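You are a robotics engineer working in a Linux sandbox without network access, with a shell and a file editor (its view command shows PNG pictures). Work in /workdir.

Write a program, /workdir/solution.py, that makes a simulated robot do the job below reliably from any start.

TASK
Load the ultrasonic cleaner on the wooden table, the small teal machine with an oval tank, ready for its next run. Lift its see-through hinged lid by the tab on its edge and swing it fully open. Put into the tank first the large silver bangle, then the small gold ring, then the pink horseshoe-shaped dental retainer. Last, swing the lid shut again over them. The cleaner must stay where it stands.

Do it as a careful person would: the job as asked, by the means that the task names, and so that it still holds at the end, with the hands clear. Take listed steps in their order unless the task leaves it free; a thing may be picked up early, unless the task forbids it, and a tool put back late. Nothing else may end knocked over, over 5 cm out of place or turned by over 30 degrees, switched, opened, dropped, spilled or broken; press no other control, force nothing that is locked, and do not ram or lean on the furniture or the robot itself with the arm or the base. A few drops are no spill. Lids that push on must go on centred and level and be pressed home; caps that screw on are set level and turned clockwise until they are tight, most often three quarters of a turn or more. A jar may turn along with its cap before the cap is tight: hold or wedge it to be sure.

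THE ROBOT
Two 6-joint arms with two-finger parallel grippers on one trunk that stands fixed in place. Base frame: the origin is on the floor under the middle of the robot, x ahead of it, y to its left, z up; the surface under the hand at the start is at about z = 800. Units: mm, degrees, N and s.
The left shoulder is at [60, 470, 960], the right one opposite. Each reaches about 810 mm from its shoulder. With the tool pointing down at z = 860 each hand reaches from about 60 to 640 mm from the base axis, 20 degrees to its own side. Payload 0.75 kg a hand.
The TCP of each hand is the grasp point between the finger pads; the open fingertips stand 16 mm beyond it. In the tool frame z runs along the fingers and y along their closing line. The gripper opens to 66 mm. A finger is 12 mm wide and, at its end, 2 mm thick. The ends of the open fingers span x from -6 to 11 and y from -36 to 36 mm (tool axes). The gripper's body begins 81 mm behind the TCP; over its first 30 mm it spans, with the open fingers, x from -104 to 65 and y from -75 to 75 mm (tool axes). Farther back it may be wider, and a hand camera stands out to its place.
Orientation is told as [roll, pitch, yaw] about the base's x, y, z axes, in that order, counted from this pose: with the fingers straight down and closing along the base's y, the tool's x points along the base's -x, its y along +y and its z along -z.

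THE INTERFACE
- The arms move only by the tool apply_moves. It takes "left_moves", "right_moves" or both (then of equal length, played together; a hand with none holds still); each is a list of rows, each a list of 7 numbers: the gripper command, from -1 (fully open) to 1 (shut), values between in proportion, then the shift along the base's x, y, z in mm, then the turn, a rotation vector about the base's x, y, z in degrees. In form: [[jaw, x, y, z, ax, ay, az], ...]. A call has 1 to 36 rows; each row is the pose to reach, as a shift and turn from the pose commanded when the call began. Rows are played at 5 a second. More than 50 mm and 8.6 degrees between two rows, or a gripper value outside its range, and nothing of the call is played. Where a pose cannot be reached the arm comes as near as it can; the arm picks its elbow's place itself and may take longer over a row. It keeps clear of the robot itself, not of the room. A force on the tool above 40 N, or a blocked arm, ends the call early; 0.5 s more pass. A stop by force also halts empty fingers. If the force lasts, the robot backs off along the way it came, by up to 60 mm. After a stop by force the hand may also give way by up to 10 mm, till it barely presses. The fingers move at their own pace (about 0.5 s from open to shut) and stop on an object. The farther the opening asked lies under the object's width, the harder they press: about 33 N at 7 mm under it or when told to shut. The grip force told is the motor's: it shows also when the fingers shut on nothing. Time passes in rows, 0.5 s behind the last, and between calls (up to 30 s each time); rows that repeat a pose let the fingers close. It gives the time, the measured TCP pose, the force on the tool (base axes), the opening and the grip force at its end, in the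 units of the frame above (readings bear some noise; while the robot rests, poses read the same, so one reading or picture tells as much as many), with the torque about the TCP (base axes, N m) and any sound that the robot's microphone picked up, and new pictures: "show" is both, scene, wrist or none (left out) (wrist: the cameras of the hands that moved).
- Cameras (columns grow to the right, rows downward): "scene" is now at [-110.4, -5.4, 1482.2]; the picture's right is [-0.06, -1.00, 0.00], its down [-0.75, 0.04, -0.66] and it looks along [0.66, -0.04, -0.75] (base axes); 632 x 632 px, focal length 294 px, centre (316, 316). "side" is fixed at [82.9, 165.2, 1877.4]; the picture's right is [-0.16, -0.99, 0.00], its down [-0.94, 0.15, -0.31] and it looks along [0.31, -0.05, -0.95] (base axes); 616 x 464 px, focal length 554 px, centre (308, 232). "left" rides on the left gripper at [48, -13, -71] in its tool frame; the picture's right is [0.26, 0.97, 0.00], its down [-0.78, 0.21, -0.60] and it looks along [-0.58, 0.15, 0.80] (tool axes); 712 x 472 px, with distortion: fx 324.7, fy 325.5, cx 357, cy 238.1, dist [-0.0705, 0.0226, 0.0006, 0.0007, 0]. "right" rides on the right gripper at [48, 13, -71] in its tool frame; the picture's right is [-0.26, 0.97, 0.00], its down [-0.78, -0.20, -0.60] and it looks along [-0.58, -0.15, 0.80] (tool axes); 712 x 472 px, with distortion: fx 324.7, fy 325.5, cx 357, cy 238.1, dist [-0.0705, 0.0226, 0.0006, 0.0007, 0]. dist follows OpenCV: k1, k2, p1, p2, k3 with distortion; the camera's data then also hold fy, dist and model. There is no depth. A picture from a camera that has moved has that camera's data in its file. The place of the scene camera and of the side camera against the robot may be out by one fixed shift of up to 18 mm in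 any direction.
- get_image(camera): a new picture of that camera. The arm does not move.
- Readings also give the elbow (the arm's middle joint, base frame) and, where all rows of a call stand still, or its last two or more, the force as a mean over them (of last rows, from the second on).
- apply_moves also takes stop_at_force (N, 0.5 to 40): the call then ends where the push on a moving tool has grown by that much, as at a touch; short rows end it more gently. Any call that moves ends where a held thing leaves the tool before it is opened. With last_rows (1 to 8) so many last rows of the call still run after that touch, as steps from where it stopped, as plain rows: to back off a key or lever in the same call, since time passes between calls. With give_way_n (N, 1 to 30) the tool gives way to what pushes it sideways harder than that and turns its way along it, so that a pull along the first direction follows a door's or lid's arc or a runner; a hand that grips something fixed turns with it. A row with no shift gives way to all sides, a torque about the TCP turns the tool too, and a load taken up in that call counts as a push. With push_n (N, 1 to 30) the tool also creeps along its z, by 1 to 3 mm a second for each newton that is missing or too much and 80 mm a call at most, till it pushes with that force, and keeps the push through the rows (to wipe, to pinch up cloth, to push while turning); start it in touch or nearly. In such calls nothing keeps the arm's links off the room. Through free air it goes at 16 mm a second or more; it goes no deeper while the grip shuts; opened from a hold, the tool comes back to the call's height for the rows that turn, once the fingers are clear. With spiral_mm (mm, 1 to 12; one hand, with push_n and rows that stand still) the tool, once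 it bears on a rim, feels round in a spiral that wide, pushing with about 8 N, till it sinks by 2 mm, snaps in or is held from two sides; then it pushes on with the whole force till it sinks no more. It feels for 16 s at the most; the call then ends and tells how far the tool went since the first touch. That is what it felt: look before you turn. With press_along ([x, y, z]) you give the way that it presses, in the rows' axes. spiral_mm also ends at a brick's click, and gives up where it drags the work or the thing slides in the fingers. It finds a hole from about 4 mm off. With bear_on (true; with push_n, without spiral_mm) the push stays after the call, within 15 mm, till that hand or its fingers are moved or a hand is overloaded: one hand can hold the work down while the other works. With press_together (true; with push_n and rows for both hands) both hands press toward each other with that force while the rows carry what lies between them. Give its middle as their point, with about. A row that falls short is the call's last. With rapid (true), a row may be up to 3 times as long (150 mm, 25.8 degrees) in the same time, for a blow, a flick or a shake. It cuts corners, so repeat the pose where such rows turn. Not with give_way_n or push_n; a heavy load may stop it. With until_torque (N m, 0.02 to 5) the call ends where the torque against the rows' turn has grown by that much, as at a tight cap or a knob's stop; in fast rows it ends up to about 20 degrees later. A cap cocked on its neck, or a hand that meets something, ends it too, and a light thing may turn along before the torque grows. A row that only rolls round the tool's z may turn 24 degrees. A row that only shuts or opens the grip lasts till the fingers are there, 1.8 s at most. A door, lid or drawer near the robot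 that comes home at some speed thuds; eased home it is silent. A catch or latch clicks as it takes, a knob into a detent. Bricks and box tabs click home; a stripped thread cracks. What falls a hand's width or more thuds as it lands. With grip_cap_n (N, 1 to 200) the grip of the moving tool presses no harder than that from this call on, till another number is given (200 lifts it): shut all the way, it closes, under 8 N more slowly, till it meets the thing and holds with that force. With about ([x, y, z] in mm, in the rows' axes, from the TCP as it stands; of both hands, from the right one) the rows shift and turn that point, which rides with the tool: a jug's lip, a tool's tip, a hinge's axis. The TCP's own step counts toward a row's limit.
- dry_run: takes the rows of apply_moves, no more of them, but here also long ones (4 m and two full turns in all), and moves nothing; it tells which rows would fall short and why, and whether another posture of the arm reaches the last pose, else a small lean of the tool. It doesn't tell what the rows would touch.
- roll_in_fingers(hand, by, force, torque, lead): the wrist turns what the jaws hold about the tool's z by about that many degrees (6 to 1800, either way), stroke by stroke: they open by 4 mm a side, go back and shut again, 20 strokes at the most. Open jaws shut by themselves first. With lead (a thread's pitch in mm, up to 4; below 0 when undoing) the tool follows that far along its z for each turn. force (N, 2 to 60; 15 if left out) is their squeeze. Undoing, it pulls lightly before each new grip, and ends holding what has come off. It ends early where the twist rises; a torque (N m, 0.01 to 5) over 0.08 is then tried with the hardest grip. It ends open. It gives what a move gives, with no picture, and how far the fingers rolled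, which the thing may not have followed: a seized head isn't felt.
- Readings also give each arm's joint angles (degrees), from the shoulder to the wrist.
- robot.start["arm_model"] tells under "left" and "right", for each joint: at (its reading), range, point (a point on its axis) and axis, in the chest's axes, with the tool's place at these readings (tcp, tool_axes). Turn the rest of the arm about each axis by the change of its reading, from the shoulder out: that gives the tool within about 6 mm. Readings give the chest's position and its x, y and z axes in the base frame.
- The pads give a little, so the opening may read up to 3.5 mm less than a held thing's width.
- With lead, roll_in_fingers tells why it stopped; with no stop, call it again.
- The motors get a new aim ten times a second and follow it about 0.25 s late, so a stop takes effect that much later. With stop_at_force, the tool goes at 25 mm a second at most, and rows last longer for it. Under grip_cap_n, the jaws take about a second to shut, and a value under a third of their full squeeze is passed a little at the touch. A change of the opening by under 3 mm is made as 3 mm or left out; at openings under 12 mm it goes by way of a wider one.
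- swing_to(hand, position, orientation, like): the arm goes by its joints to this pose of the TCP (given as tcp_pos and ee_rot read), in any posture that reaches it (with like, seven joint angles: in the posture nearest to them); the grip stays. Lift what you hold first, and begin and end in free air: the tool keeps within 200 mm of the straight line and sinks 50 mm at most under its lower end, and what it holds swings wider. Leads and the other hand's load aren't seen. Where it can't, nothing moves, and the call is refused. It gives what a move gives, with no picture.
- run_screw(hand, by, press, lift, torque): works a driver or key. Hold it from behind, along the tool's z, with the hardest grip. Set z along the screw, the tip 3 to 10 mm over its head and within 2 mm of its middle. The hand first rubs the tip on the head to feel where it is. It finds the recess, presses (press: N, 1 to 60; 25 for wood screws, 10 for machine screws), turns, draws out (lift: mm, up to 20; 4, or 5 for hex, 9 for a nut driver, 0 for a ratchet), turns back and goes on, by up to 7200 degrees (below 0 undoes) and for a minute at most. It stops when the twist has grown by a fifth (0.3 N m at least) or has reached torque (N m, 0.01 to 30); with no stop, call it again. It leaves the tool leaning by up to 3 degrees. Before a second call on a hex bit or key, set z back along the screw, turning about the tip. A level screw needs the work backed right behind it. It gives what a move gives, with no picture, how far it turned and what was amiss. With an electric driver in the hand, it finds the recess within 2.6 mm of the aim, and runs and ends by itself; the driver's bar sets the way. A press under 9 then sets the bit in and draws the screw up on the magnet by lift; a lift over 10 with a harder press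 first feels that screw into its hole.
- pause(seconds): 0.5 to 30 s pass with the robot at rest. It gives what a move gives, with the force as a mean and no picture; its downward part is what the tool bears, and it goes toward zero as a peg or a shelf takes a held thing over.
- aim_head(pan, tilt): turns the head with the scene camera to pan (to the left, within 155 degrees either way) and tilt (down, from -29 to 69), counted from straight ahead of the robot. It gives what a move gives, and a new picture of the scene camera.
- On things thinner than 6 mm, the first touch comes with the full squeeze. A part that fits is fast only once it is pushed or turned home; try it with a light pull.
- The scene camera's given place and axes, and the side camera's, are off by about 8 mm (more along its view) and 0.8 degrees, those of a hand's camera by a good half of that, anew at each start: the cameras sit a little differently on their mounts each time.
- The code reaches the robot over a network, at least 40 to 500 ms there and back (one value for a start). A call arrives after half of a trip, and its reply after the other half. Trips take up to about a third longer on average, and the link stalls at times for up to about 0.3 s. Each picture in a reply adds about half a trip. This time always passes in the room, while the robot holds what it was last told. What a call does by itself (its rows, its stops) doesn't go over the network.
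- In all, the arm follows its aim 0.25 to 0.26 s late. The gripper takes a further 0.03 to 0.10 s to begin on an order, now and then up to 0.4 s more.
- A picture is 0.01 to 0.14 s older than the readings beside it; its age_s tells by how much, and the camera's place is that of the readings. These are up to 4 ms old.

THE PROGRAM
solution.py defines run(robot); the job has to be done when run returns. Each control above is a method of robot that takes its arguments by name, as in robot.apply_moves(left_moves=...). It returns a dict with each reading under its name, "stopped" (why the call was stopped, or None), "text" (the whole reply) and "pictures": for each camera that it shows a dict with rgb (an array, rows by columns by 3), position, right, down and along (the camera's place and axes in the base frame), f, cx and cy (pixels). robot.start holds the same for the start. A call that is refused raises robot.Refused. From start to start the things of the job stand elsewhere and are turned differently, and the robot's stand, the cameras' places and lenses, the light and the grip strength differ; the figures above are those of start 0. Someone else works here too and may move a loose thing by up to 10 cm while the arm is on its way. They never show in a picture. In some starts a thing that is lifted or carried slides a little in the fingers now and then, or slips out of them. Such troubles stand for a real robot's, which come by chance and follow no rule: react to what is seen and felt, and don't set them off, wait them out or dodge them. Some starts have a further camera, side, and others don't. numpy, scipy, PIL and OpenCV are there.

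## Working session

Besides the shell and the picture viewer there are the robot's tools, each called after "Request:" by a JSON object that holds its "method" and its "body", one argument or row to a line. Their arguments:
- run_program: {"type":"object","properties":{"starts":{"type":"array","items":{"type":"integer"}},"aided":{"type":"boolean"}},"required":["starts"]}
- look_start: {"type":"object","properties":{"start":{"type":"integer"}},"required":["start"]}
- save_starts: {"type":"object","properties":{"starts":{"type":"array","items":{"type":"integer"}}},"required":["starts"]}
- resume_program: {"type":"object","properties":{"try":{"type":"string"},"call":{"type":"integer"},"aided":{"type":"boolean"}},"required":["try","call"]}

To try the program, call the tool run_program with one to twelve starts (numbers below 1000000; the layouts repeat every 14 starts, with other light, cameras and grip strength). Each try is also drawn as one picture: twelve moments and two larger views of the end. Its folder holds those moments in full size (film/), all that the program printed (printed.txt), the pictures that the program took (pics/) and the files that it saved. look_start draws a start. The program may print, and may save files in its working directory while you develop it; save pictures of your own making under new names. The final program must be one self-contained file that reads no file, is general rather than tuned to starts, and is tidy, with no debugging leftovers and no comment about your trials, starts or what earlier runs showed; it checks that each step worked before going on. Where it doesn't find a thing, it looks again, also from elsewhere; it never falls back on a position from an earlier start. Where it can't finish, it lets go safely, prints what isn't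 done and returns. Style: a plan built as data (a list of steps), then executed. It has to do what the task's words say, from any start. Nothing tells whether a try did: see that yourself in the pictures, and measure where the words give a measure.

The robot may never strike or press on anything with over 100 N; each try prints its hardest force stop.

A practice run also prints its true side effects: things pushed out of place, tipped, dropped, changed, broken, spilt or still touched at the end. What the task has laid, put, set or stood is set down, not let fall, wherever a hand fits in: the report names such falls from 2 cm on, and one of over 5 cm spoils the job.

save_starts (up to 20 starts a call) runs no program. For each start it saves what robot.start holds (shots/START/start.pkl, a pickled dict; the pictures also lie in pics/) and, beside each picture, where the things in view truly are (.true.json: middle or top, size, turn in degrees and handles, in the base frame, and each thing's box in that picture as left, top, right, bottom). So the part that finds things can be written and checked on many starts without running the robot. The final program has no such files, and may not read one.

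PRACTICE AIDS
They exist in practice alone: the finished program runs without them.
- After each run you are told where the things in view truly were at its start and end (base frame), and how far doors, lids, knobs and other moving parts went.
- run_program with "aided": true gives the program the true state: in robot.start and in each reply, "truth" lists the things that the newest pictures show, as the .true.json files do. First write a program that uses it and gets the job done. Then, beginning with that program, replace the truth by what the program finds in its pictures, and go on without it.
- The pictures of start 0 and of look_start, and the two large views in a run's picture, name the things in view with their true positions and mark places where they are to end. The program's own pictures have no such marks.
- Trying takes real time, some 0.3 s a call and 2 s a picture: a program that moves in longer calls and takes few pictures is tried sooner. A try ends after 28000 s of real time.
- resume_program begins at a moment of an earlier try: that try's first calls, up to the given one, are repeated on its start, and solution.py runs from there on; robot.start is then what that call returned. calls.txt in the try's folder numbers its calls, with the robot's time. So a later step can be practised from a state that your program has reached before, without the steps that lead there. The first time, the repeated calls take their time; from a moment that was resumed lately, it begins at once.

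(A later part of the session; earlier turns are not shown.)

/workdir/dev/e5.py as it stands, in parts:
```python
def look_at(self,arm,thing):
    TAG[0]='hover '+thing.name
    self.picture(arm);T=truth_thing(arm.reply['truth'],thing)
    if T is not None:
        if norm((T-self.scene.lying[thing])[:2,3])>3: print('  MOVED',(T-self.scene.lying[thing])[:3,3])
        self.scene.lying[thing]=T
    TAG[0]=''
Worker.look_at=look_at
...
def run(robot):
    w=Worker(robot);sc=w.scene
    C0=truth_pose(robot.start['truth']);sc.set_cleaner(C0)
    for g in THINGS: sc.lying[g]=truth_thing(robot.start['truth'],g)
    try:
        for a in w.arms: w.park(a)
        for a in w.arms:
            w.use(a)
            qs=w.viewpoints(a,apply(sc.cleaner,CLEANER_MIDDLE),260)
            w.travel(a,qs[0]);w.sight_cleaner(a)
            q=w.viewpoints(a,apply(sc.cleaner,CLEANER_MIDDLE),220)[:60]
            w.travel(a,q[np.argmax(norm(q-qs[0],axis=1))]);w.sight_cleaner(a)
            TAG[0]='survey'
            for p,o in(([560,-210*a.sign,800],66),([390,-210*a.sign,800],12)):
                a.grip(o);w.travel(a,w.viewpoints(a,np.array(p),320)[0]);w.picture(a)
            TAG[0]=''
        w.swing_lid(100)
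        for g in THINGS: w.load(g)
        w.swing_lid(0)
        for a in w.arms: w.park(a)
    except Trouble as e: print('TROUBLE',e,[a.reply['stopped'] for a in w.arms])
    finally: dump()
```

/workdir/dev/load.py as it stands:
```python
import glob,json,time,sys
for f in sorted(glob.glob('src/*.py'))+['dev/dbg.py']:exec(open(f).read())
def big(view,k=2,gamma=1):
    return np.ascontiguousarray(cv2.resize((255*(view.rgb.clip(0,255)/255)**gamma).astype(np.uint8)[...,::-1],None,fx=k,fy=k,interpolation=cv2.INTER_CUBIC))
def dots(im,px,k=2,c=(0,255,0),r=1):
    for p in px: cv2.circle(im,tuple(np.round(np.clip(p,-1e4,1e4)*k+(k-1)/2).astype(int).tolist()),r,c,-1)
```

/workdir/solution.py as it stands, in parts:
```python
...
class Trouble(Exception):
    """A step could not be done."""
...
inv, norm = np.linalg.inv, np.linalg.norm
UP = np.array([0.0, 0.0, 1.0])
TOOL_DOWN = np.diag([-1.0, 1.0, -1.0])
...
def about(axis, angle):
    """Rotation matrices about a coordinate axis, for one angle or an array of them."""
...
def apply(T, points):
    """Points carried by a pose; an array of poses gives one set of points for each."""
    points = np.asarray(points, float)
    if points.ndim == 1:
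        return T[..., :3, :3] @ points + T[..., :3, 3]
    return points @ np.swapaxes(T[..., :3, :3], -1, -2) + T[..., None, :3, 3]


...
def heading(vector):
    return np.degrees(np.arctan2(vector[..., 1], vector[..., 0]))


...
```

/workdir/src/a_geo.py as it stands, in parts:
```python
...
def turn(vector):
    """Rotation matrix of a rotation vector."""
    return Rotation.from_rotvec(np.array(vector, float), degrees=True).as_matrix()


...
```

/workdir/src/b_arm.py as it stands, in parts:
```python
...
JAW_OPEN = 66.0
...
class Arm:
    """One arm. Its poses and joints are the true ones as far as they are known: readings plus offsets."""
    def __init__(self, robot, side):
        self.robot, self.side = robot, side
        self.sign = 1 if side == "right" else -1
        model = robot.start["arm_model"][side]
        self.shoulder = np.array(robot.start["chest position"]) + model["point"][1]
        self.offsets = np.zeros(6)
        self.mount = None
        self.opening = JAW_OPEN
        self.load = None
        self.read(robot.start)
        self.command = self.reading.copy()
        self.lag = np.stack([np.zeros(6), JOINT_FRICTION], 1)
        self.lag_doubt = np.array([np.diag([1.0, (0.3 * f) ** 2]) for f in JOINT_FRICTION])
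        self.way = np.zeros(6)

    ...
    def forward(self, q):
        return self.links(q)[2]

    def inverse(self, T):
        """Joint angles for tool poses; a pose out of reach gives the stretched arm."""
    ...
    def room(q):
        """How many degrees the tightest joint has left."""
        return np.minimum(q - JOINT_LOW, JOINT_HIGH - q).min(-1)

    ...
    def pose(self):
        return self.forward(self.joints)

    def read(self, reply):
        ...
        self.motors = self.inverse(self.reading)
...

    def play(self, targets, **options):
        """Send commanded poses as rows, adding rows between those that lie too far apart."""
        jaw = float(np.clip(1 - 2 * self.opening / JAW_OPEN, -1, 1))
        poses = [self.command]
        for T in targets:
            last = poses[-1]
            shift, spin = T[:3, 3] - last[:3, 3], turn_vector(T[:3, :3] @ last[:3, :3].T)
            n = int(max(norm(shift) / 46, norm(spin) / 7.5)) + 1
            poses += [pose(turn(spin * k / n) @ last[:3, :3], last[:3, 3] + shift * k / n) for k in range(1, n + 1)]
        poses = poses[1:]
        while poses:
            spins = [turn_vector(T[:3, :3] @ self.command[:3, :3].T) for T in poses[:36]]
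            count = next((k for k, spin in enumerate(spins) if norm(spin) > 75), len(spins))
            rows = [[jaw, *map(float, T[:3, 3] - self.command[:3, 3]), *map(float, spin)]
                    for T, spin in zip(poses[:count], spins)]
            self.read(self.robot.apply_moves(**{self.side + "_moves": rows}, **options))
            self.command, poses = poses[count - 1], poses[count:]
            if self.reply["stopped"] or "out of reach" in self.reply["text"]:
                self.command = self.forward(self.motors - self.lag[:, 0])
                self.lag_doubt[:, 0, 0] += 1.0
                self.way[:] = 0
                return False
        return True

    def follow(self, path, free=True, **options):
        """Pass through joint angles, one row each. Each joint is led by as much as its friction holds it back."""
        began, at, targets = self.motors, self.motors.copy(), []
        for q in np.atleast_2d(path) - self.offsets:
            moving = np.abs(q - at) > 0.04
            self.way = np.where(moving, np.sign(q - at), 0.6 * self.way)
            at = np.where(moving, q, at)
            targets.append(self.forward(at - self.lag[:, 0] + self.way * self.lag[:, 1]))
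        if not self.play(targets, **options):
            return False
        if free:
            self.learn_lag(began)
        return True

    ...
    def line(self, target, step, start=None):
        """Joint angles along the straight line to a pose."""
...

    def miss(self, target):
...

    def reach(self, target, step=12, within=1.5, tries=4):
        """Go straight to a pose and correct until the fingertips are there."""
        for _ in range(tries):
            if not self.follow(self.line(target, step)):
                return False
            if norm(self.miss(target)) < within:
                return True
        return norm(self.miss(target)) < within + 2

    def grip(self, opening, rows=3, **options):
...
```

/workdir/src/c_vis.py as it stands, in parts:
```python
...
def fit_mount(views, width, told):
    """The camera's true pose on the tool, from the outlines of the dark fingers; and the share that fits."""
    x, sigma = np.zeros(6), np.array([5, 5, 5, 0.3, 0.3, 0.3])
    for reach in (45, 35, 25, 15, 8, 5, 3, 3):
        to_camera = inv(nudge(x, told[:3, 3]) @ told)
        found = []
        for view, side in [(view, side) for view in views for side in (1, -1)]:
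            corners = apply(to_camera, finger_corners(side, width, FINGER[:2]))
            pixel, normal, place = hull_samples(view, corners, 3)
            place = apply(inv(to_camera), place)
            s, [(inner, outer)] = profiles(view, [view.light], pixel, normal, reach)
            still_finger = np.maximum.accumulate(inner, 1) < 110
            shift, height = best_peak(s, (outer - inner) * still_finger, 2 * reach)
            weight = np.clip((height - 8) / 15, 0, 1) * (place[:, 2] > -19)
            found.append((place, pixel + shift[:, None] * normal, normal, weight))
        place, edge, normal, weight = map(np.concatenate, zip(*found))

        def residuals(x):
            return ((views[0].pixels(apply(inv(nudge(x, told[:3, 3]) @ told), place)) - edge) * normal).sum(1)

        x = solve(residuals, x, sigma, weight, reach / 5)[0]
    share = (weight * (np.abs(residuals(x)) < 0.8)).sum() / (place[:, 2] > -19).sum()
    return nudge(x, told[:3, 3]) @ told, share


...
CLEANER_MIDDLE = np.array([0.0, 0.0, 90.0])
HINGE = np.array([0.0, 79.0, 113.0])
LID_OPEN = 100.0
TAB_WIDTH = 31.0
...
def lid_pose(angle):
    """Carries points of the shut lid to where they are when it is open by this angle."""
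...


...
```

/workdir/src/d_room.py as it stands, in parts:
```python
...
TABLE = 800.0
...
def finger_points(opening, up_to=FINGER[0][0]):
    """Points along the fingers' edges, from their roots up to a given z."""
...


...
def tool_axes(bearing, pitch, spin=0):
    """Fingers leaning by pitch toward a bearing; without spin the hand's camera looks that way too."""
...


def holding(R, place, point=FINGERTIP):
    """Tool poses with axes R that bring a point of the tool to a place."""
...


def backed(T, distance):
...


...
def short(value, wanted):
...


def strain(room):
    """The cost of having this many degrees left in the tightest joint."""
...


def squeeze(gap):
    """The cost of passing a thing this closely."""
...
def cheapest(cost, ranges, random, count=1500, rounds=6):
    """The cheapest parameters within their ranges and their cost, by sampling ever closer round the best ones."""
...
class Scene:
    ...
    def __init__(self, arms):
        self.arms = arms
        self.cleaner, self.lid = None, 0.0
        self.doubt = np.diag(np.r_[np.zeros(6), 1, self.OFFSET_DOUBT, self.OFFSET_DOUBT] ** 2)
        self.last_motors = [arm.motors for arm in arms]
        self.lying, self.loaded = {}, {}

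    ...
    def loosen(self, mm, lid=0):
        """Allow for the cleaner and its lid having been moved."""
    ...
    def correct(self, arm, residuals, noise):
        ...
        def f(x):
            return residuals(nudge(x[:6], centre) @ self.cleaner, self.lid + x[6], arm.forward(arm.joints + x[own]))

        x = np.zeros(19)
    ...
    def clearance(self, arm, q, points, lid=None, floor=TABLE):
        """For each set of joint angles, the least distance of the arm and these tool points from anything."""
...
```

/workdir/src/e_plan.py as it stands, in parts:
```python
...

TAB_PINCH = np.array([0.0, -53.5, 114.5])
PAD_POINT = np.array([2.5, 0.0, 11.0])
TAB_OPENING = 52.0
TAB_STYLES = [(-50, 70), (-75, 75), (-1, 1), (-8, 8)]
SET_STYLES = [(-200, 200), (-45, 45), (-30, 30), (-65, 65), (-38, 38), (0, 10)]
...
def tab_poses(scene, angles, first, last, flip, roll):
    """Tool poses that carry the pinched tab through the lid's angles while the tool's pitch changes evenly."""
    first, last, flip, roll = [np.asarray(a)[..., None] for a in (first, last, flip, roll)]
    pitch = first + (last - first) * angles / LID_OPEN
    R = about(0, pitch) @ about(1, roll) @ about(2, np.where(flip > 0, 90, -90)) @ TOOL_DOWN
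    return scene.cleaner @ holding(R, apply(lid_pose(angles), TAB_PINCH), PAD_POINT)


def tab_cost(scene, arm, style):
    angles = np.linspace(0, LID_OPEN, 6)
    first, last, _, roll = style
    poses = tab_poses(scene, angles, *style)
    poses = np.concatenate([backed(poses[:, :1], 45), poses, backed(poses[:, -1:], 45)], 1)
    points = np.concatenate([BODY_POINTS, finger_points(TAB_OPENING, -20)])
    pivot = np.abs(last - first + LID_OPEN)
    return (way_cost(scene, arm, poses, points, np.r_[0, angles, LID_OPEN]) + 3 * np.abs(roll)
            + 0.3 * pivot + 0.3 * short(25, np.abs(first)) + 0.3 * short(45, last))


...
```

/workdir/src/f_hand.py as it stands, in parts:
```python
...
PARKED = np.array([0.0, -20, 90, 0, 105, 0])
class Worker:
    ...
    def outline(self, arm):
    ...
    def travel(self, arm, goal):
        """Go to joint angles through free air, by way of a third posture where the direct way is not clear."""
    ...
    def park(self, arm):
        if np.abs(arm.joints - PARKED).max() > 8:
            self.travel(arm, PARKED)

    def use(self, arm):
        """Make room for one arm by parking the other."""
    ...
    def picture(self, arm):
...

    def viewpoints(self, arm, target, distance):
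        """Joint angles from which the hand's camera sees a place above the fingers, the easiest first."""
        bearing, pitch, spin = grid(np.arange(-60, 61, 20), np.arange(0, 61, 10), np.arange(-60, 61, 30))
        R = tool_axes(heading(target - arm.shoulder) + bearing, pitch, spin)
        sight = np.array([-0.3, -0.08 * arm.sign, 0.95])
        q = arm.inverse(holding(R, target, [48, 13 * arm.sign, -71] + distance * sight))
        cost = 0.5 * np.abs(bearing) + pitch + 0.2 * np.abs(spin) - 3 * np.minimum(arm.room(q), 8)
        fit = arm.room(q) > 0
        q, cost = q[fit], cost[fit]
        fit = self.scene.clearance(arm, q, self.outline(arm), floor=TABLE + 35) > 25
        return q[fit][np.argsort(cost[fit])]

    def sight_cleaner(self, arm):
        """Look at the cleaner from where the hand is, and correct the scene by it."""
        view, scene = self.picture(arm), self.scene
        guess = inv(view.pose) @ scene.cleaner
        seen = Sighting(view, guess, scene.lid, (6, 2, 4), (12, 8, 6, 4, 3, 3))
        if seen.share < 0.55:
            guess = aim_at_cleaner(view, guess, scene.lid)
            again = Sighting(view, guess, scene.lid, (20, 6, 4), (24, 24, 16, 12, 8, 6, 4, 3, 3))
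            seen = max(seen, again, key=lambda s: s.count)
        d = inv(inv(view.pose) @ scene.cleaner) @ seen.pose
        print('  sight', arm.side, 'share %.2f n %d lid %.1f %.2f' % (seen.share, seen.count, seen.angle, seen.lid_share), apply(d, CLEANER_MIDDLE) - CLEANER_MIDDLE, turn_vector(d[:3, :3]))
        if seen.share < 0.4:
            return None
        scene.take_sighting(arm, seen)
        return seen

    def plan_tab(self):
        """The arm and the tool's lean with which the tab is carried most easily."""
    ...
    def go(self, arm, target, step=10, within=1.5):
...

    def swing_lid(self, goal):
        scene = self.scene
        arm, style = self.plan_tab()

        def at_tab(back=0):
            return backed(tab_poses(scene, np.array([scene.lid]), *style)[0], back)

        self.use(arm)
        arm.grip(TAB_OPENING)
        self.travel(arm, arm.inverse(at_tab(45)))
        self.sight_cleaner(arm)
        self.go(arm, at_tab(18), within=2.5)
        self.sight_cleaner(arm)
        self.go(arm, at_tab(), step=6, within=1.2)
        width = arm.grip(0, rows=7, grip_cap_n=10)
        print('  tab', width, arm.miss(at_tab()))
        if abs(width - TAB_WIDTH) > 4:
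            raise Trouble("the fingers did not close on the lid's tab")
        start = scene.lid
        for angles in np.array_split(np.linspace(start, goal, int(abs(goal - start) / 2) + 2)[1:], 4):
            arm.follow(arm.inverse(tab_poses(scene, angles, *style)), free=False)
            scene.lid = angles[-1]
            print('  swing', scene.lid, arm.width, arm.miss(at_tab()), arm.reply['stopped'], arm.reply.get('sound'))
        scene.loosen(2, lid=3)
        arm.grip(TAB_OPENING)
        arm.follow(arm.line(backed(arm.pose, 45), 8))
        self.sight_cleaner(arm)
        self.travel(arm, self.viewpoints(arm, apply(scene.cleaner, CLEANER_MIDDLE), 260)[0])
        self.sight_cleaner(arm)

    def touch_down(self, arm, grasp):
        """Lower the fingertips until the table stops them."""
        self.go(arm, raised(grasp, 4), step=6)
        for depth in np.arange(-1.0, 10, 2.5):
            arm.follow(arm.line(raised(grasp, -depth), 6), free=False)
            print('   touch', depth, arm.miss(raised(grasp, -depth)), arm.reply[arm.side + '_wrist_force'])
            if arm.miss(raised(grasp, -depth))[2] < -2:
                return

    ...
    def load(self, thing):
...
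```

View /workdir/v/a.png

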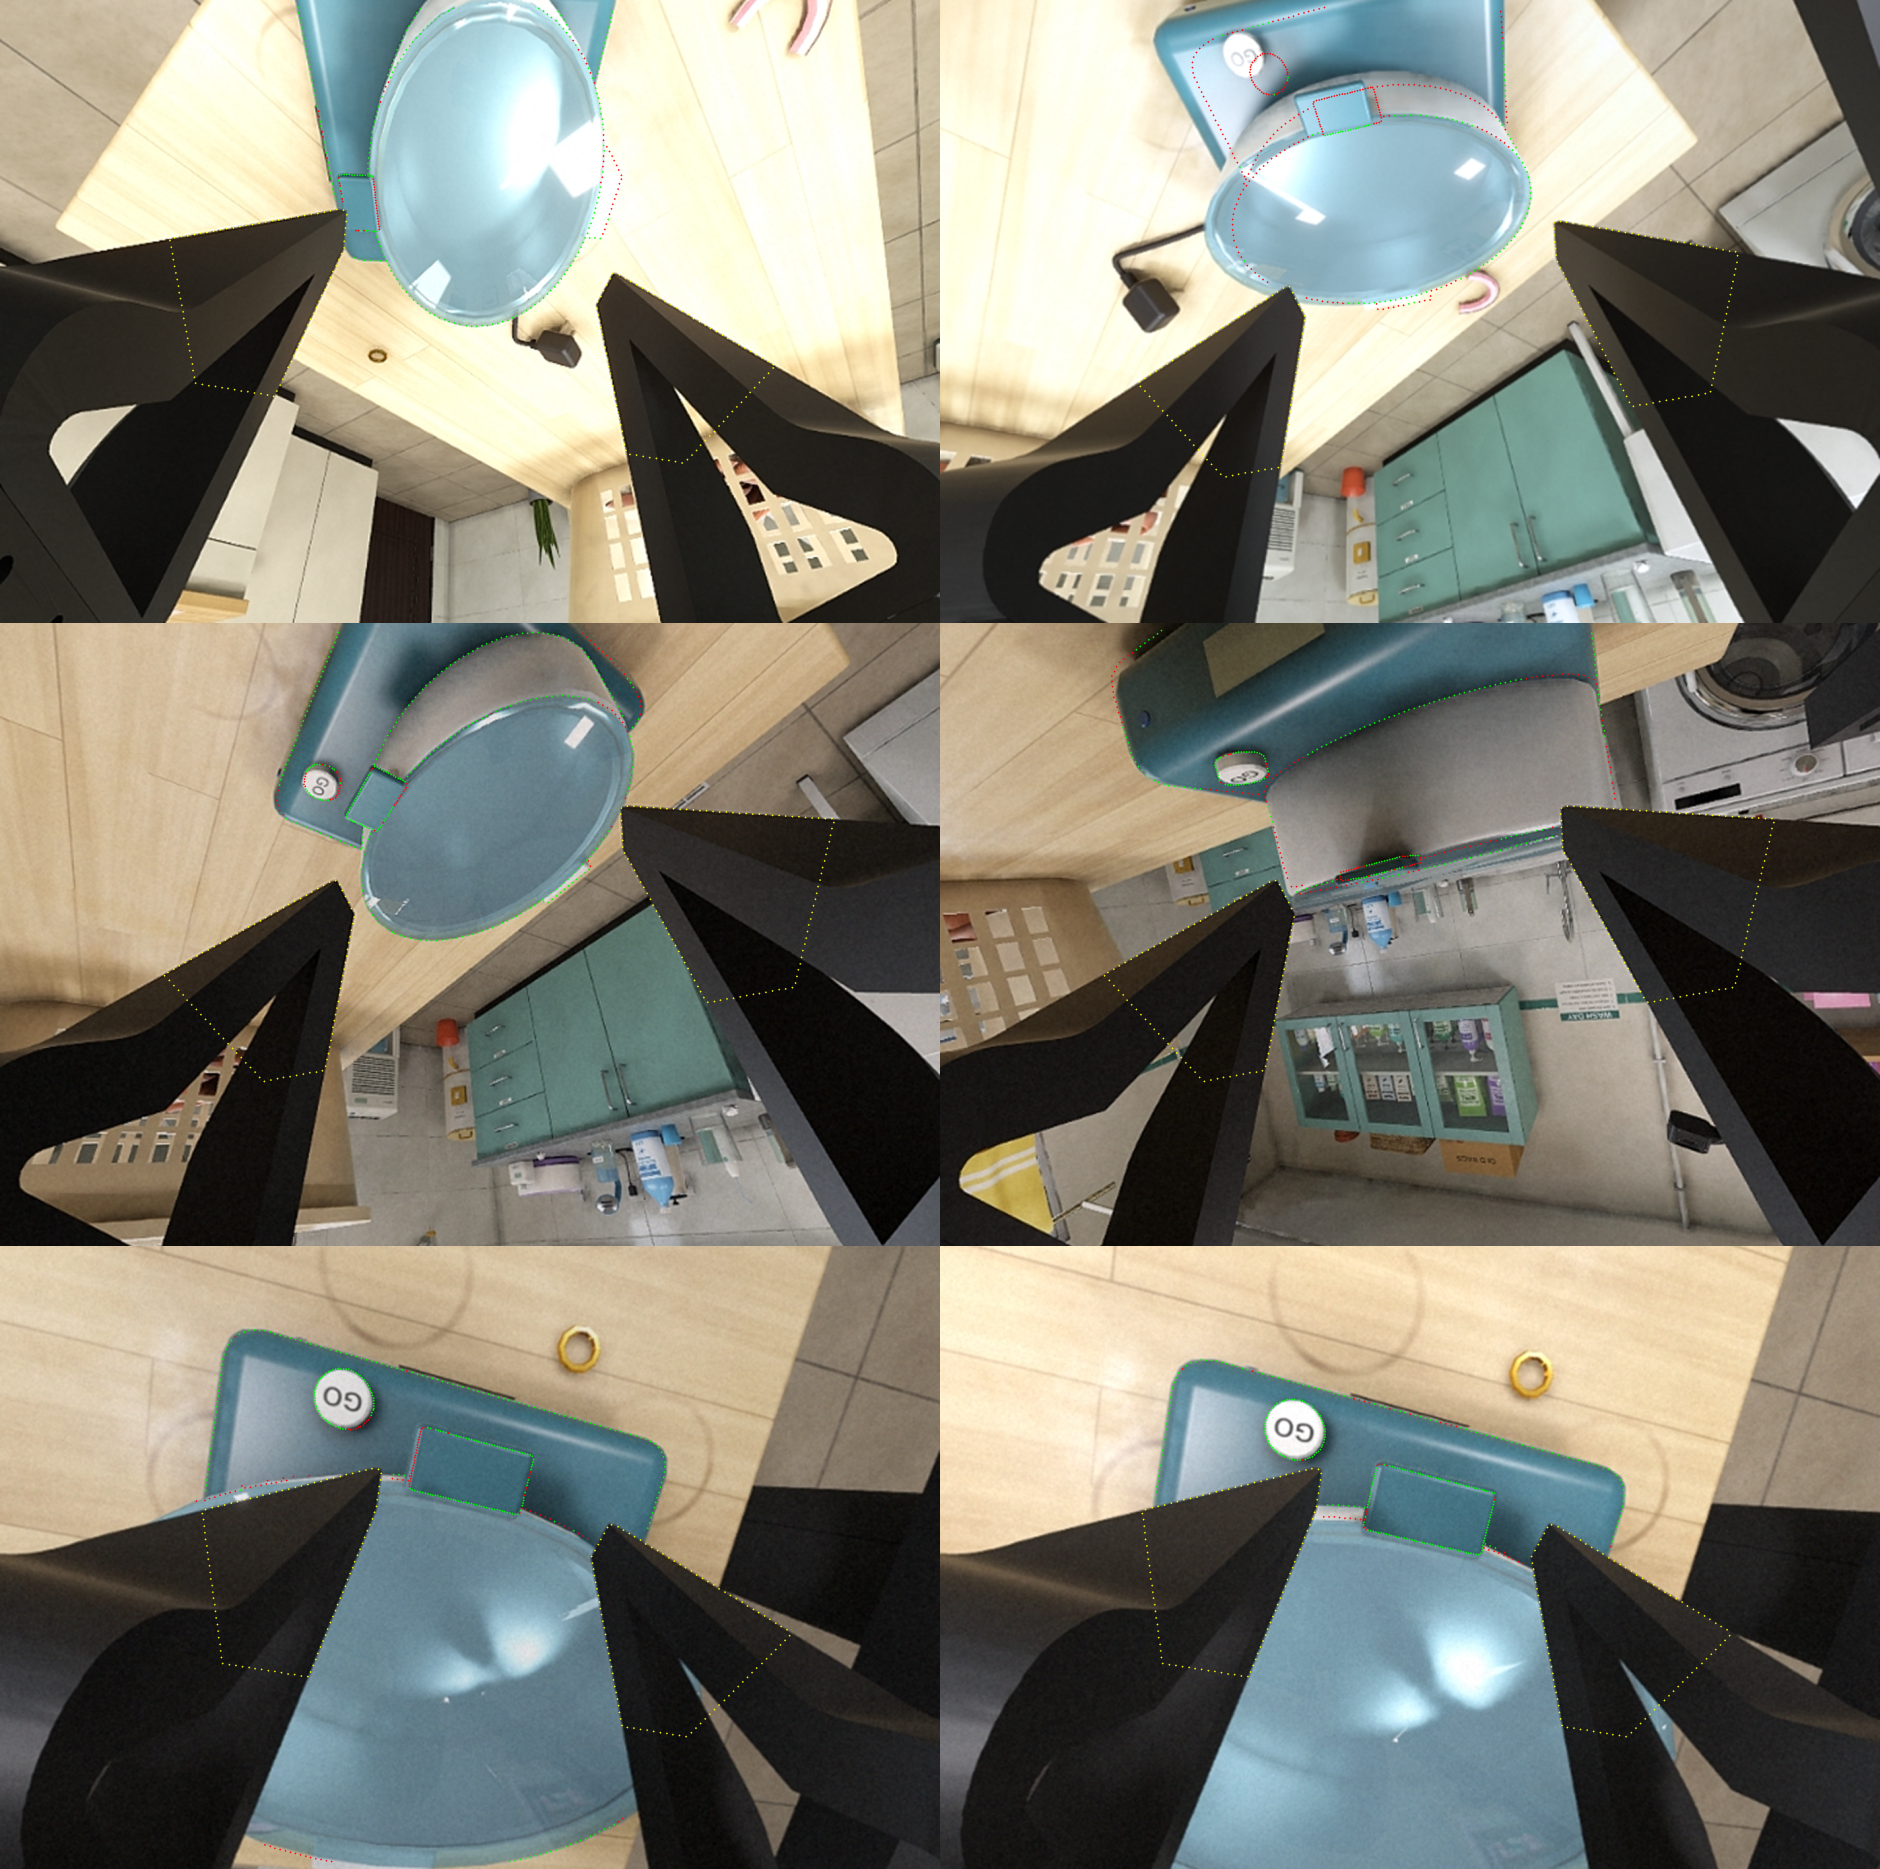

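```bash
cd /workdir; cat > /tmp/a.py <<'E'
exec(open('dev/load.py').read())
np.set_printoptions(precision=2)
for r in('008_start12','008_start0','008_start6'):
  L=pickle.load(open(f'runs/{r}/lag.pkl','rb'))
  for side in('left','right'):
    D=[d for d in L if d[0]==side];b,m,c,w=[np.array([d[k] for d in D]) for k in(1,2,3,4)];lag=np.array([d[5] for d in D])
    beh=m-c;print(r,side,len(D))
    for j in range(6):
        k=np.abs(w[:,j])==1;A=np.c_[np.ones(k.sum()),-w[k,j]];x=np.linalg.lstsq(A,beh[k,j],rcond=None)[0];e=beh[k,j]-A@x
        pe=beh[k,j]-(lag[k,j,0]-w[k,j]*lag[k,j,1]);tr=np.abs(m-b)[k,j]
        print('  j',j,'fit',x,'res %.2f'%e.std(),'kalman %.2f'%pe.std(),'| small %.2f (%d) big %.2f'%(pe[tr<2].std(),(tr<2).sum(),pe[tr>=2].std()),'fric by travel',np.array([np.mean((-(beh[k,j]-x[0])*w[k,j])[(tr>=a)&(tr<bb)]) for a,bb in((0,.3),(.3,1),(1,4),(4,15),(15,400))]))
L=pickle.load(open(f'runs/008_start0/lag.pkl','rb'))
for d in [d for d in L if d[0]=='right'][:50]: print((d[2]-d[1])[1:3],d[4][1:3],(d[2]-d[3])[1:3],d[2][1:3],d[5][1],d[5][2])
E
python3 /tmp/a.py 2>/dev/null
```

```text
008_start12 left 41
  j 0 fit [-0.15 -0.01] res 0.60 kalman 0.70 | small 0.12 (15) big 0.94 fric by travel [ 0.24  0.09  0.29  0.12 -0.53]
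  j 1 fit [1.15 0.63] res 1.34 kalman 1.53 | small 0.28 (15) big 2.00 fric by travel [0.42 0.74 1.5  0.42 0.82]
  j 2 fit [-1.42  0.19] res 2.21 kalman 2.68 | small 0.68 (18) big 3.52 fric by travel [ 1.33 -0.73  0.8   0.62 -1.14]
  j 3 fit [0.12 0.61] res 1.31 kalman 0.76 | small 0.29 (22) big 1.24 fric by travel [ 1.   -0.29  1.07  0.28  0.12]
  j 4 fit [2.09 0.1 ] res 1.33 kalman 1.44 | small 0.80 (16) big 1.73 fric by travel [ 0.41 -0.59  0.6   0.17  0.09]
  j 5 fit [-0.5   0.03] res 1.56 kalman 1.03 | small 0.29 (23) big 1.55 fric by travel [-0.05  0.13  0.37 -2.17  0.08]
008_start12 right 28
  j 0 fit [-0.35  0.07] res 0.44 kalman 0.58 | small 0.12 (11) big 0.79 fric by travel [ 0.22  0.38  0.13  0.24 -0.29]
  j 1 fit [1.09 0.96] res 0.98 kalman 1.17 | small 0.12 (8) big 1.38 fric by travel [1.05 0.85 1.39 1.18 0.35]
  j 2 fit [-0.88  0.2 ] res 1.52 kalman 2.04 | small 0.43 (8) big 2.40 fric by travel [-0.1   1.11  0.9   0.   -0.39]
  j 3 fit [0.54 0.37] res 0.54 kalman 0.58 | small 0.23 (13) big 0.88 fric by travel [0.7  0.43 0.34 0.05  nan]
  j 4 fit [ 1.9  -0.03] res 1.25 kalman 1.52 | small 1.06 (7) big 1.59 fric by travel [ 0.02  0.91 -1.02  0.48 -0.71]
  j 5 fit [-0.65  0.43] res 0.53 kalman 0.63 | small 0.20 (13) big 0.90 fric by travel [0.46 0.49 0.19  nan 0.55]
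008_start0 left 16
  j 0 fit [0.03 0.16] res 0.19 kalman 0.27 | small 0.10 (5) big 0.33 fric by travel [ 0.17  0.25 -0.2   0.18  0.17]
  j 1 fit [0.88 1.02] res 0.67 kalman 0.84 | small 0.30 (2) big 0.87 fric by travel [ nan  nan 0.9  1.38 0.95]
  j 2 fit [0.34 0.41] res 0.73 kalman 0.88 | small 0.43 (4) big 0.90 fric by travel [-1.03  0.43  0.24   nan  0.78]
  j 3 fit [0.19 0.32] res 0.69 kalman 0.98 | small 0.30 (5) big 1.29 fric by travel [ 0.93  0.87  0.27 -0.23   nan]
  j 4 fit [0.1  0.23] res 0.61 kalman 0.72 | small 0.22 (2) big 0.73 fric by travel [  nan  0.13 -0.29  0.16  0.51]
  j 5 fit [-0.07 -0.01] res 0.59 kalman 0.88 | small 0.25 (8) big 1.39 fric by travel [ 0.13  0.21  0.14   nan -0.28]
008_start0 right 38
  j 0 fit [-0.34  0.1 ] res 0.33 kalman 0.46 | small 0.10 (17) big 0.68 fric by travel [ 0.17  0.25  0.12  0.26 -0.17]
  j 1 fit [0.84 0.94] res 0.95 kalman 1.06 | small 0.64 (7) big 1.13 fric by travel [0.19 0.13 1.5  1.08 0.52]
  j 2 fit [-0.21  0.19] res 1.44 kalman 1.71 | small 0.45 (12) big 2.05 fric by travel [ 0.76  0.06  0.53  0.2  -0.16]
  j 3 fit [0.68 0.16] res 0.66 kalman 0.64 | small 0.46 (21) big 0.88 fric by travel [ 0.24  0.16  0.25 -0.03   nan]
  j 4 fit [ 0.98 -0.08] res 1.25 kalman 1.30 | small 1.20 (10) big 1.29 fric by travel [-1.78  0.1  -0.32  0.16 -0.23]
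  j 5 fit [-0.68  0.37] res 0.55 kalman 0.70 | small 0.36 (17) big 0.98 fric by travel [ 0.45  0.45 -0.02  0.61  0.49]
008_start6 left 11
  j 0 fit [-0.25 -0.01] res 0.43 kalman 0.58 | small 0.09 (4) big 0.72 fric by travel [ 0.29 -0.29   nan  0.14 -0.26]
  j 1 fit [-0.06  1.23] res 0.27 kalman 0.43 | small 0.44 (4) big 0.42 fric by travel [ nan 1.23 1.42  nan 1.17]
  j 2 fit [0.77 1.45] res 0.82 kalman 1.46 | small 0.84 (4) big 1.71 fric by travel [ nan 2.55 0.72  nan 1.44]
  j 3 fit [-0.08  0.14] res 1.11 kalman 0.98 | small 0.32 (6) big 1.49 fric by travel [  nan  0.15 -0.49  0.85  1.31]
  j 4 fit [-0.24  0.52] res 0.84 kalman 1.37 | small 0.39 (4) big 1.69 fric by travel [ 0.15  0.22 -0.19  0.47  0.97]
  j 5 fit [-0.35 -0.17] res 0.59 kalman 0.90 | small 0.28 (5) big 1.19 fric by travel [-0.42  0.28 -0.26   nan -0.38]
008_start6 right 6
  j 0 fit [-0.88  0.08] res 0.36 kalman 0.67 | small nan (0) big 0.67 fric by travel [  nan   nan   nan  0.34 -0.06]
  j 1 fit [0.41 0.88] res 0.23 kalman 0.33 | small nan (0) big 0.33 fric by travel [ nan  nan  nan 0.86 0.88]
  j 2 fit [-0.19  0.55] res 0.77 kalman 1.05 | small nan (0) big 1.05 fric by travel [  nan   nan -0.56   nan  0.77]
  j 3 fit [-0.2   1.65] res 0.01 kalman 1.96 | small 0.00 (1) big 2.19 fric by travel [ nan 1.64 1.68  nan 1.65]
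  j 4 fit [0.69 0.39] res 0.45 kalman 0.89 | small nan (0) big 0.89 fric by travel [ nan  nan  nan 0.82 0.3 ]
  j 5 fit [-0.44  0.29] res 0.87 kalman 1.11 | small 0.00 (1) big 1.21 fric by travel [ nan  nan 0.05  nan 0.53]
[-24.67  23.47] [-1.  1.] [ 1.26 -1.15] [-19.79  89.4 ] [0.   1.05] [0.   0.55]
[ 46.46 -35.11] [ 1. -1.] [-0.76  1.16] [26.67 54.29] [0.21 1.06] [-0.59  0.56]
[ 15.64 -21.5 ] [ 1. -1.] [ 2.14 -3.95] [42.32 32.82] [0.29 1.05] [0.58 0.58]
[-9.46 15.52] [-1.  1.] [1.97 0.15] [32.94 48.18] [3.18 1.05] [-4.5   0.58]
[-30.89  43.4 ] [-1.  1.] [ 1.33 -0.3 ] [ 1.76 92.04] [1.22 0.76] [0.44 0.33]
[ 7.58 10.57] [1. 1.] [-0.81  0.06] [  9.25 102.64] [0.57 0.76] [0.03 0.33]
[ 4.71 -1.16] [ 1. -1.] [-1.01  1.3 ] [ 14.01 101.48] [0.08 0.88] [0.38 0.33]
[ 3.01 -1.51] [ 1. -1.] [-0.88  1.15] [17.07 99.87] [-0.08  0.89] [0.72 0.55]
[-7.65  9.8 ] [-1.  1.] [1.91 0.9 ] [35.37 44.51] [-0.02  0.88] [0.65 0.54]
[-10.1   10.15] [-1.  1.] [1.71 0.36] [25.26 54.67] [0.64 1.24] [1.3  0.46]
[-14.51  55.33] [-1.  1.] [0.99 0.2 ] [ 10.61 109.98] [0.48 1.24] [0.84 0.46]
[6.23 2.69] [1. 1.] [-1.29  0.39] [ 16.79 112.79] [-0.24  1.24] [0.66 0.46]
[-0.24 -0.08] [-1. -1.] [1.03 1.4 ] [ 16.55 112.71] [-0.11  1.19] [0.82 0.46]
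[2.95 1.03] [1. 1.] [-1.27  0.74] [ 19.43 113.59] [-0.14  1.17] [0.89 0.49]
[ 0.18 -0.57] [ 0.6 -1. ] [-0.64  1.32] [ 19.6  113.01] [-0.12  1.17] [1.09 0.46]
[-5.6  -2.37] [-1. -1.] [0.89 1.29] [ 14.28 111.14] [-0.12  1.17] [0.99 0.42]
[ 35.21 -82.64] [ 1. -1.] [ 1.57 -2.74] [49.42 28.53] [-0.24  1.15] [0.9  0.42]
[-3.71 13.96] [-1.  1.] [ 3.89 -2.61] [45.62 42.7 ] [2.72 1.15] [-3.15  0.42]
[ 0.01 -0.99] [-0.6 -1. ] [ 3.43 -1.9 ] [45.63 41.71] [2.73 1.15] [-2.27  0.4 ]
[1.7  7.47] [1. 1.] [ 0.65 -1.66] [47.22 49.22] [2.73 1.15] [-2.28  0.39]
[ 0.65 -0.53] [ 1. -1.] [ 0.48 -0.57] [47.87 48.69] [1.96 1.21] [-1.43  0.37]
[ -0.75 -17.5 ] [ 1. -1.] [ 1.9  -3.31] [47.18 31.08] [1.82 1.21] [-1.17  0.42]
[-8.91 34.92] [1. 1.] [-0.13 -0.53] [38.9  64.73] [3.05 1.21] [-3.58  0.4 ]
[ 4.76 -0.13] [ 1. -1.] [-0.48  0.96] [43.65 65.04] [1.09 1.21] [-0.14  0.4 ]
[ 0.47 -0.94] [ 1. -1.] [-0.27  0.55] [44.12 64.1 ] [0.82 1.21] [0.37 0.44]
[1.45 1.65] [1. 1.] [-0.6   0.42] [45.54 65.77] [0.89 1.21] [0.23 0.43]
[-2.92 -3.24] [-1. -1.] [2.3  0.59] [43.06 62.25] [0.72 1.21] [0.6  0.39]
[ -4.38 -13.51] [ 1. -1.] [ 0.76 -1.34] [38.66 48.47] [0.99 1.25] [0.3  0.38]
[1.21 5.57] [1. 1.] [ 0.33 -1.28] [40.   53.82] [2.   1.25] [-1.71  0.38]
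[5.87 0.05] [ 1. -1.] [ 0.39 -0.7 ] [45.9  53.91] [1.65 1.25] [-1.06  0.36]
[-7.38 -4.81] [-1. -1.] [ 3.6  -1.72] [38.5 49.2] [1.64 1.25] [-1.06  0.36]
[-60.7   42.35] [-1.  1.] [ 1.09 -1.06] [-22.35  91.56] [2.26 1.27] [-1.98  0.36]
[ 54.37 -40.65] [ 1. -1.] [-0.75  1.57] [31.29 51.32] [-0.18  1.27] [-0.7   0.36]
[ 3.68 -6.08] [ 1. -1.] [-0.55  1.26] [34.98 45.23] [0.52 1.27] [1.21 0.36]
[ 2.98 -2.59] [ 1. -1.] [-0.78  1.79] [37.89 42.79] [0.69 1.27] [0.95 0.36]
[-7.73  1.99] [-1.  1.] [1.48 0.02] [  7.91 104.3 ] [0.55 1.27] [1.3  0.36]
[ 18.5  -50.26] [ 1. -1.] [-0.89  1.38] [26.32 54.11] [0.27 1.26] [0.53 0.38]
[-46.63  34.09] [-1.  1.] [ 1.43 -1.37] [-20.21  88.03] [0.36 1.26] [1.   0.38]
```

```bash
cd /workdir; cat > /tmp/a.py <<'E'
exec(open('dev/load.py').read())
from scipy.optimize import least_squares
np.set_printoptions(precision=2)
class R: pass
for r,s in(('008_start12',12),('008_start0',0),('008_start6',6)):
  L=pickle.load(open(f'runs/{r}/lag.pkl','rb'));rb=R();rb.start=pickle.load(open(f'shots/{s}/start.pkl','rb'))
  for side in('left','right'):
    arm=Arm(rb,side)
    D=[d for d in L if d[0]==side];b,m,c,w=[np.array([d[k] for d in D]) for k in(1,2,3,4)]
    T=arm.forward(c);k=np.abs(w)==1
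    def res(x):
        cc=arm.inverse(pose(T[:,:3,:3]@turn(x[3:6]),T[:,:3,3]+x[:3]))
        return (m-cc-x[6:12]+w*x[12:18])
    x=least_squares(lambda x:np.r_[res(x)[k],x[6:12]*.2,x[12:]*.05],np.zeros(18),loss='soft_l1',f_scale=.2).x
    print(r,side,'start',arm.reading[:3,3],rb.start[side+'_ee_rot'],'off',x[:6],'\n   sag',x[6:12],'fric',x[12:],'res',np.array([res(x)[k[:,j],j].std() for j in range(6)]))
E
python3 /tmp/a.py 2>/dev/null
```

```text
008_start12 left start [ 275.8   90.4 1151.3] [0.5, 0.4, 0.0] off [-1.2   2.46  9.07  1.05 -0.67 -0.09] 
   sag [ 0.03  1.31  0.38  0.04 -0.14 -0.  ] fric [0.18 0.97 0.41 0.23 0.29 0.2 ] res [0.11 0.55 0.84 0.23 0.39 0.28]
008_start12 right start [ 258.1 -131.4 1151.2] [-0.4, 0.2, 0.0] off [-2.89 -0.95  7.25 -0.9  -0.57 -0.28] 
   sag [-0.28  1.44  0.18  0.12  0.09 -0.  ] fric [0.2  1.08 0.47 0.18 0.28 0.25] res [0.12 0.45 0.54 0.17 0.34 0.22]
008_start0 left start [ 300.1  470.  1158.5] [0.1, 0.3, 0.1] off [-2.4  -1.55  1.75 -0.06 -0.83  0.33] 
   sag [-0.27  1.34 -0.16  0.11  0.46 -0.  ] fric [0.14 0.98 0.34 0.02 0.26 0.1 ] res [0.1  0.41 0.32 0.13 0.25 0.21]
008_start0 right start [ 298.5 -191.3 1152.4] [-0.4, 0.2, -0.1] off [-1.15 -1.36  6.12 -0.79 -0.64  0.  ] 
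   sag [-0.01  1.3   0.33 -0.04  0.09 -0.  ] fric [0.17 1.09 0.44 0.1  0.22 0.16] res [0.07 0.39 0.3  0.16 0.28 0.18]
008_start6 left start [ 302.3  184.9 1151.5] [0.5, 0.3, 0.0] off [-2.97  0.11  3.14  0.79 -0.65  0.35] 
   sag [-0.32  1.05 -0.24 -0.06  0.41 -0.  ] fric [0.19 0.83 0.54 0.07 0.38 0.14] res [0.11 0.21 0.38 0.13 0.23 0.22]
008_start6 right start [ 267.6 -112.1 1151.1] [-0.6, 0.3, 0.1] off [-3.21 -0.84  5.96 -1.04 -0.31 -0.34] 
   sag [-0.38  1.1  -0.    0.15  0.06 -0.  ] fric [0.31 0.61 0.28 0.22 0.32 0.12] res [0.07 0.33 0.26 0.03 0.18 0.12]
```

```bash
cd /workdir; cat > dev/sub.py <<'E'
def sub(f,*pairs):
    s=open(f).read()
    for a,b in zip(pairs[::2],pairs[1::2]):
        assert a in s,(f,a)
        s=s.replace(a,b)
    open(f,'w').write(s)
def between(f,a,b,new):
    s=open(f).read();i=s.index(a);j=s.index(b,i) if b else len(s)
    open(f,'w').write(s[:i]+new+s[j:])
E
python3 - <<'E'
exec(open('dev/sub.py').read())
sub('src/b_arm.py','''                self.command = self.forward(self.motors - self.lag[:, 0])
                self.lag_doubt[:, 0, 0] += 1.0
''','''                self.command = self.reading.copy()
''','''    def follow(self''','''    def anchor(self):
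        """Name the commanded pose outright, since rows only tell changes of it."""
        angles = Rotation.from_matrix(self.command[:3, :3] @ TOOL_DOWN).as_euler("xyz", degrees=True)
        self.read(self.robot.swing_to(hand=self.side, position=self.command[:3, 3].tolist(), orientation=angles.tolist()))

    def follow(self''',
'''        for _ in range(tries):
            if not self.follow(self.line(target, step)):
                return False
            if norm(self.miss(target)) < within:
                return True
        return norm(self.miss(target)) < within + 2
''','''        left = np.inf
        for _ in range(tries):
            if not self.follow(self.line(target, step)):
                return False
            before, left = left, norm(self.miss(target))
            if left < within or max(before, 3) < left + 0.5 < before + 1:
                break
        return left < within + 2
''')
sub('src/c_vis.py',"still_finger = np.maximum.accumulate(inner, 1) < 110","still_finger = np.maximum.accumulate(np.pad(inner, ((0, 0), (3, 0)))[:, :-3], 1) < 110")
sub('src/d_room.py',"np.r_[np.zeros(6), 1, self","np.r_[np.zeros(7), self","self.lid + x[6]\n","np.clip(self.lid + x[6], 0, LID_OPEN)\n")
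sub('src/e_plan.py','''TAB_PINCH = np.array([0.0, -53.5, 114.5])
PAD_POINT = np.array([2.5, 0.0, 11.0])
TAB_OPENING = 52.0
''','''TAB_PINCH = np.array([0.0, -53.5, 114.5])
PAD_POINT = np.array([2.5, 0.0, 11.5])
''',"finger_points(TAB_OPENING, -20)","finger_points(JAW_OPEN, -20)",
'''    return scene.cleaner @ holding(R, apply(lid_pose(angles), TAB_PINCH), PAD_POINT)
''','''    off_lid = np.clip((35 - first) / 22, 0, 3) * np.where(flip > 0, 1, -1)
    T = holding(R, apply(lid_pose(angles), TAB_PINCH), PAD_POINT) @ pose(p=np.multiply.outer(off_lid, [1, 0, 0]))
    return scene.cleaner @ T
''',"0.3 * short(25, np.abs(first))","0.3 * short(25, np.abs(first)) + 0.7 * short(first, -15)")
between('src/f_hand.py',"    def viewpoints","    def sight_cleaner",'''    def go_look(self, arm, target, distance, unlike=()):
        """Take the hand's camera to where it looks down on a place, from another side than it has before."""
        sight = np.array([-0.3, -0.08 * arm.sign, 0.95])
        outward, points = heading(target - arm.shoulder), self.outline(arm)

        def joints(x):
            R = tool_axes(outward + x[0], x[1], x[2])
            return arm.inverse(holding(R, target, [48, 13 * arm.sign, -71] + distance * sight)), R @ sight

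        def cost(x):
            q, ray = joints(x)
            slant = np.degrees(np.arccos(-ray[:, 2]))
            total = strain(arm.room(q)) + squeeze(self.scene.clearance(arm, q, points, floor=TABLE + 35) - 15)
            total += 0.5 * np.abs(slant - 25) + 2 * short(50, slant) + 0.1 * np.abs(q[:, 3:] - [0, 70, 0]).sum(1)
            return total + sum(0.8 * short(norm(q - other, axis=1), 80) for other in unlike)

        x, _ = cheapest(cost, [(-70, 70), (-20, 55), (-150, 150)], self.random, 200, 3)
        goal = joints(x)[0]
        if arm.room(goal) < -1:
            raise Trouble("the %s hand cannot look there" % arm.side)
        self.travel(arm, goal)

''')
between('src/f_hand.py',"    def swing_lid","    def touch_down",'''    def tab_angle(self, arm):
        """The lid's angle at which its tab would be where the pads are."""
        pad, tab = apply(inv(self.scene.cleaner) @ arm.pose, PAD_POINT) - HINGE, TAB_PINCH - HINGE
        return np.degrees(np.arctan2(pad[2], -pad[1]) - np.arctan2(tab[2], -tab[1]))

    def swing_lid(self, goal):
        scene = self.scene
        arm, style = self.plan_tab()

        def at_tab(back=0):
            return backed(tab_poses(scene, np.array([scene.lid]), *style)[0], back)

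        def carry(angles):
            before = self.tab_angle(arm)
            arm.follow(arm.inverse(tab_poses(scene, angles, *style)), free=False)
            progress = self.tab_angle(arm) - before
            scene.lid += progress
            self.picture(arm)
            print('  swing %.1f %.1f' % (angles[-1], scene.lid), arm.width, arm.miss(at_tab()), arm.reply['stopped'], arm.reply[arm.side + '_wrist_force'], true_lid(arm))
            return abs(progress)

        self.use(arm)
        arm.grip(JAW_OPEN)
        self.travel(arm, arm.inverse(at_tab(45)))
        self.sight_cleaner(arm)
        self.go(arm, at_tab(18), within=2.5)
        self.sight_cleaner(arm)
        self.go(arm, at_tab(), step=6, within=1.2)
        print('  at tab', arm.miss(at_tab()))
        width = arm.grip(0, rows=7, grip_cap_n=20)
        print('  tab', width, arm.miss(at_tab()))
        if abs(width - TAB_WIDTH) > 4:
            raise Trouble("the fingers did not close on the lid's tab")
        way = np.sign(goal - scene.lid)
        for angles in np.array_split(np.linspace(scene.lid, goal, int(abs(goal - scene.lid) / 2) + 4)[1:], 3):
            carry(angles)
        for more in np.arange(1.5, 10, 1.5):
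            if (scene.lid - goal) * way > 0.5 or carry(np.array([goal + way * more])) < 0.3 and more > 2:
                break
        scene.loosen(2, lid=3)
        arm.grip(JAW_OPEN, rows=5)
        self.picture(arm); print('  opened', true_lid(arm), arm.miss(at_tab()))
        arm.follow(arm.line(backed(arm.pose, 45), 8))
        self.sight_cleaner(arm); print('  backed', true_lid(arm))
        self.go_look(arm, apply(scene.cleaner, CLEANER_MIDDLE + 0.3 * goal * UP), 280)
        self.sight_cleaner(arm)

''')
sub('src/f_hand.py','''            self.travel(arm, PARKED)
''','''            self.travel(arm, PARKED)
            arm.anchor()
''')
sub('dev/e5.py','''        for a in w.arms: w.park(a)
        for a''','''        for a in w.arms: a.anchor();w.park(a)
        for a''','''            qs=w.viewpoints(a,apply(sc.cleaner,CLEANER_MIDDLE),260)
            w.travel(a,qs[0]);w.sight_cleaner(a)
            q=w.viewpoints(a,apply(sc.cleaner,CLEANER_MIDDLE),220)[:60]
            w.travel(a,q[np.argmax(norm(q-qs[0],axis=1))]);w.sight_cleaner(a)
''','''            w.go_look(a,apply(sc.cleaner,CLEANER_MIDDLE),260);w.sight_cleaner(a)
            w.go_look(a,apply(sc.cleaner,CLEANER_MIDDLE),240,[a.joints]);w.sight_cleaner(a)
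''',"w.travel(a,w.viewpoints(a,np.array(p),320)[0])","w.go_look(a,np.array(p),320)",
"        self.scene.lying[thing]=T\n","        self.scene.lying[thing]=T\n")
open('dev/dbg.py','a').write('''def true_lid(arm):
    t={x['name']:x for x in arm.reply.get('truth') or []};c=t.get('ultrasonic cleaner',{})
    return t.get('ultrasonic cleaner lid',{}).get('now'),c.get('centre'),c.get('yaw'),c.get('tilt')
''')
E
cat src/*.py dev/dbg.py dev/e5.py > solution.py; python3 -c "
exec(open('solution.py').read())
import numpy as np
R=about(0,-28.)@about(2,90.)@TOOL_DOWN;print(R[:,0])"
```

```text
[-0.  -0.9  0.5]
```

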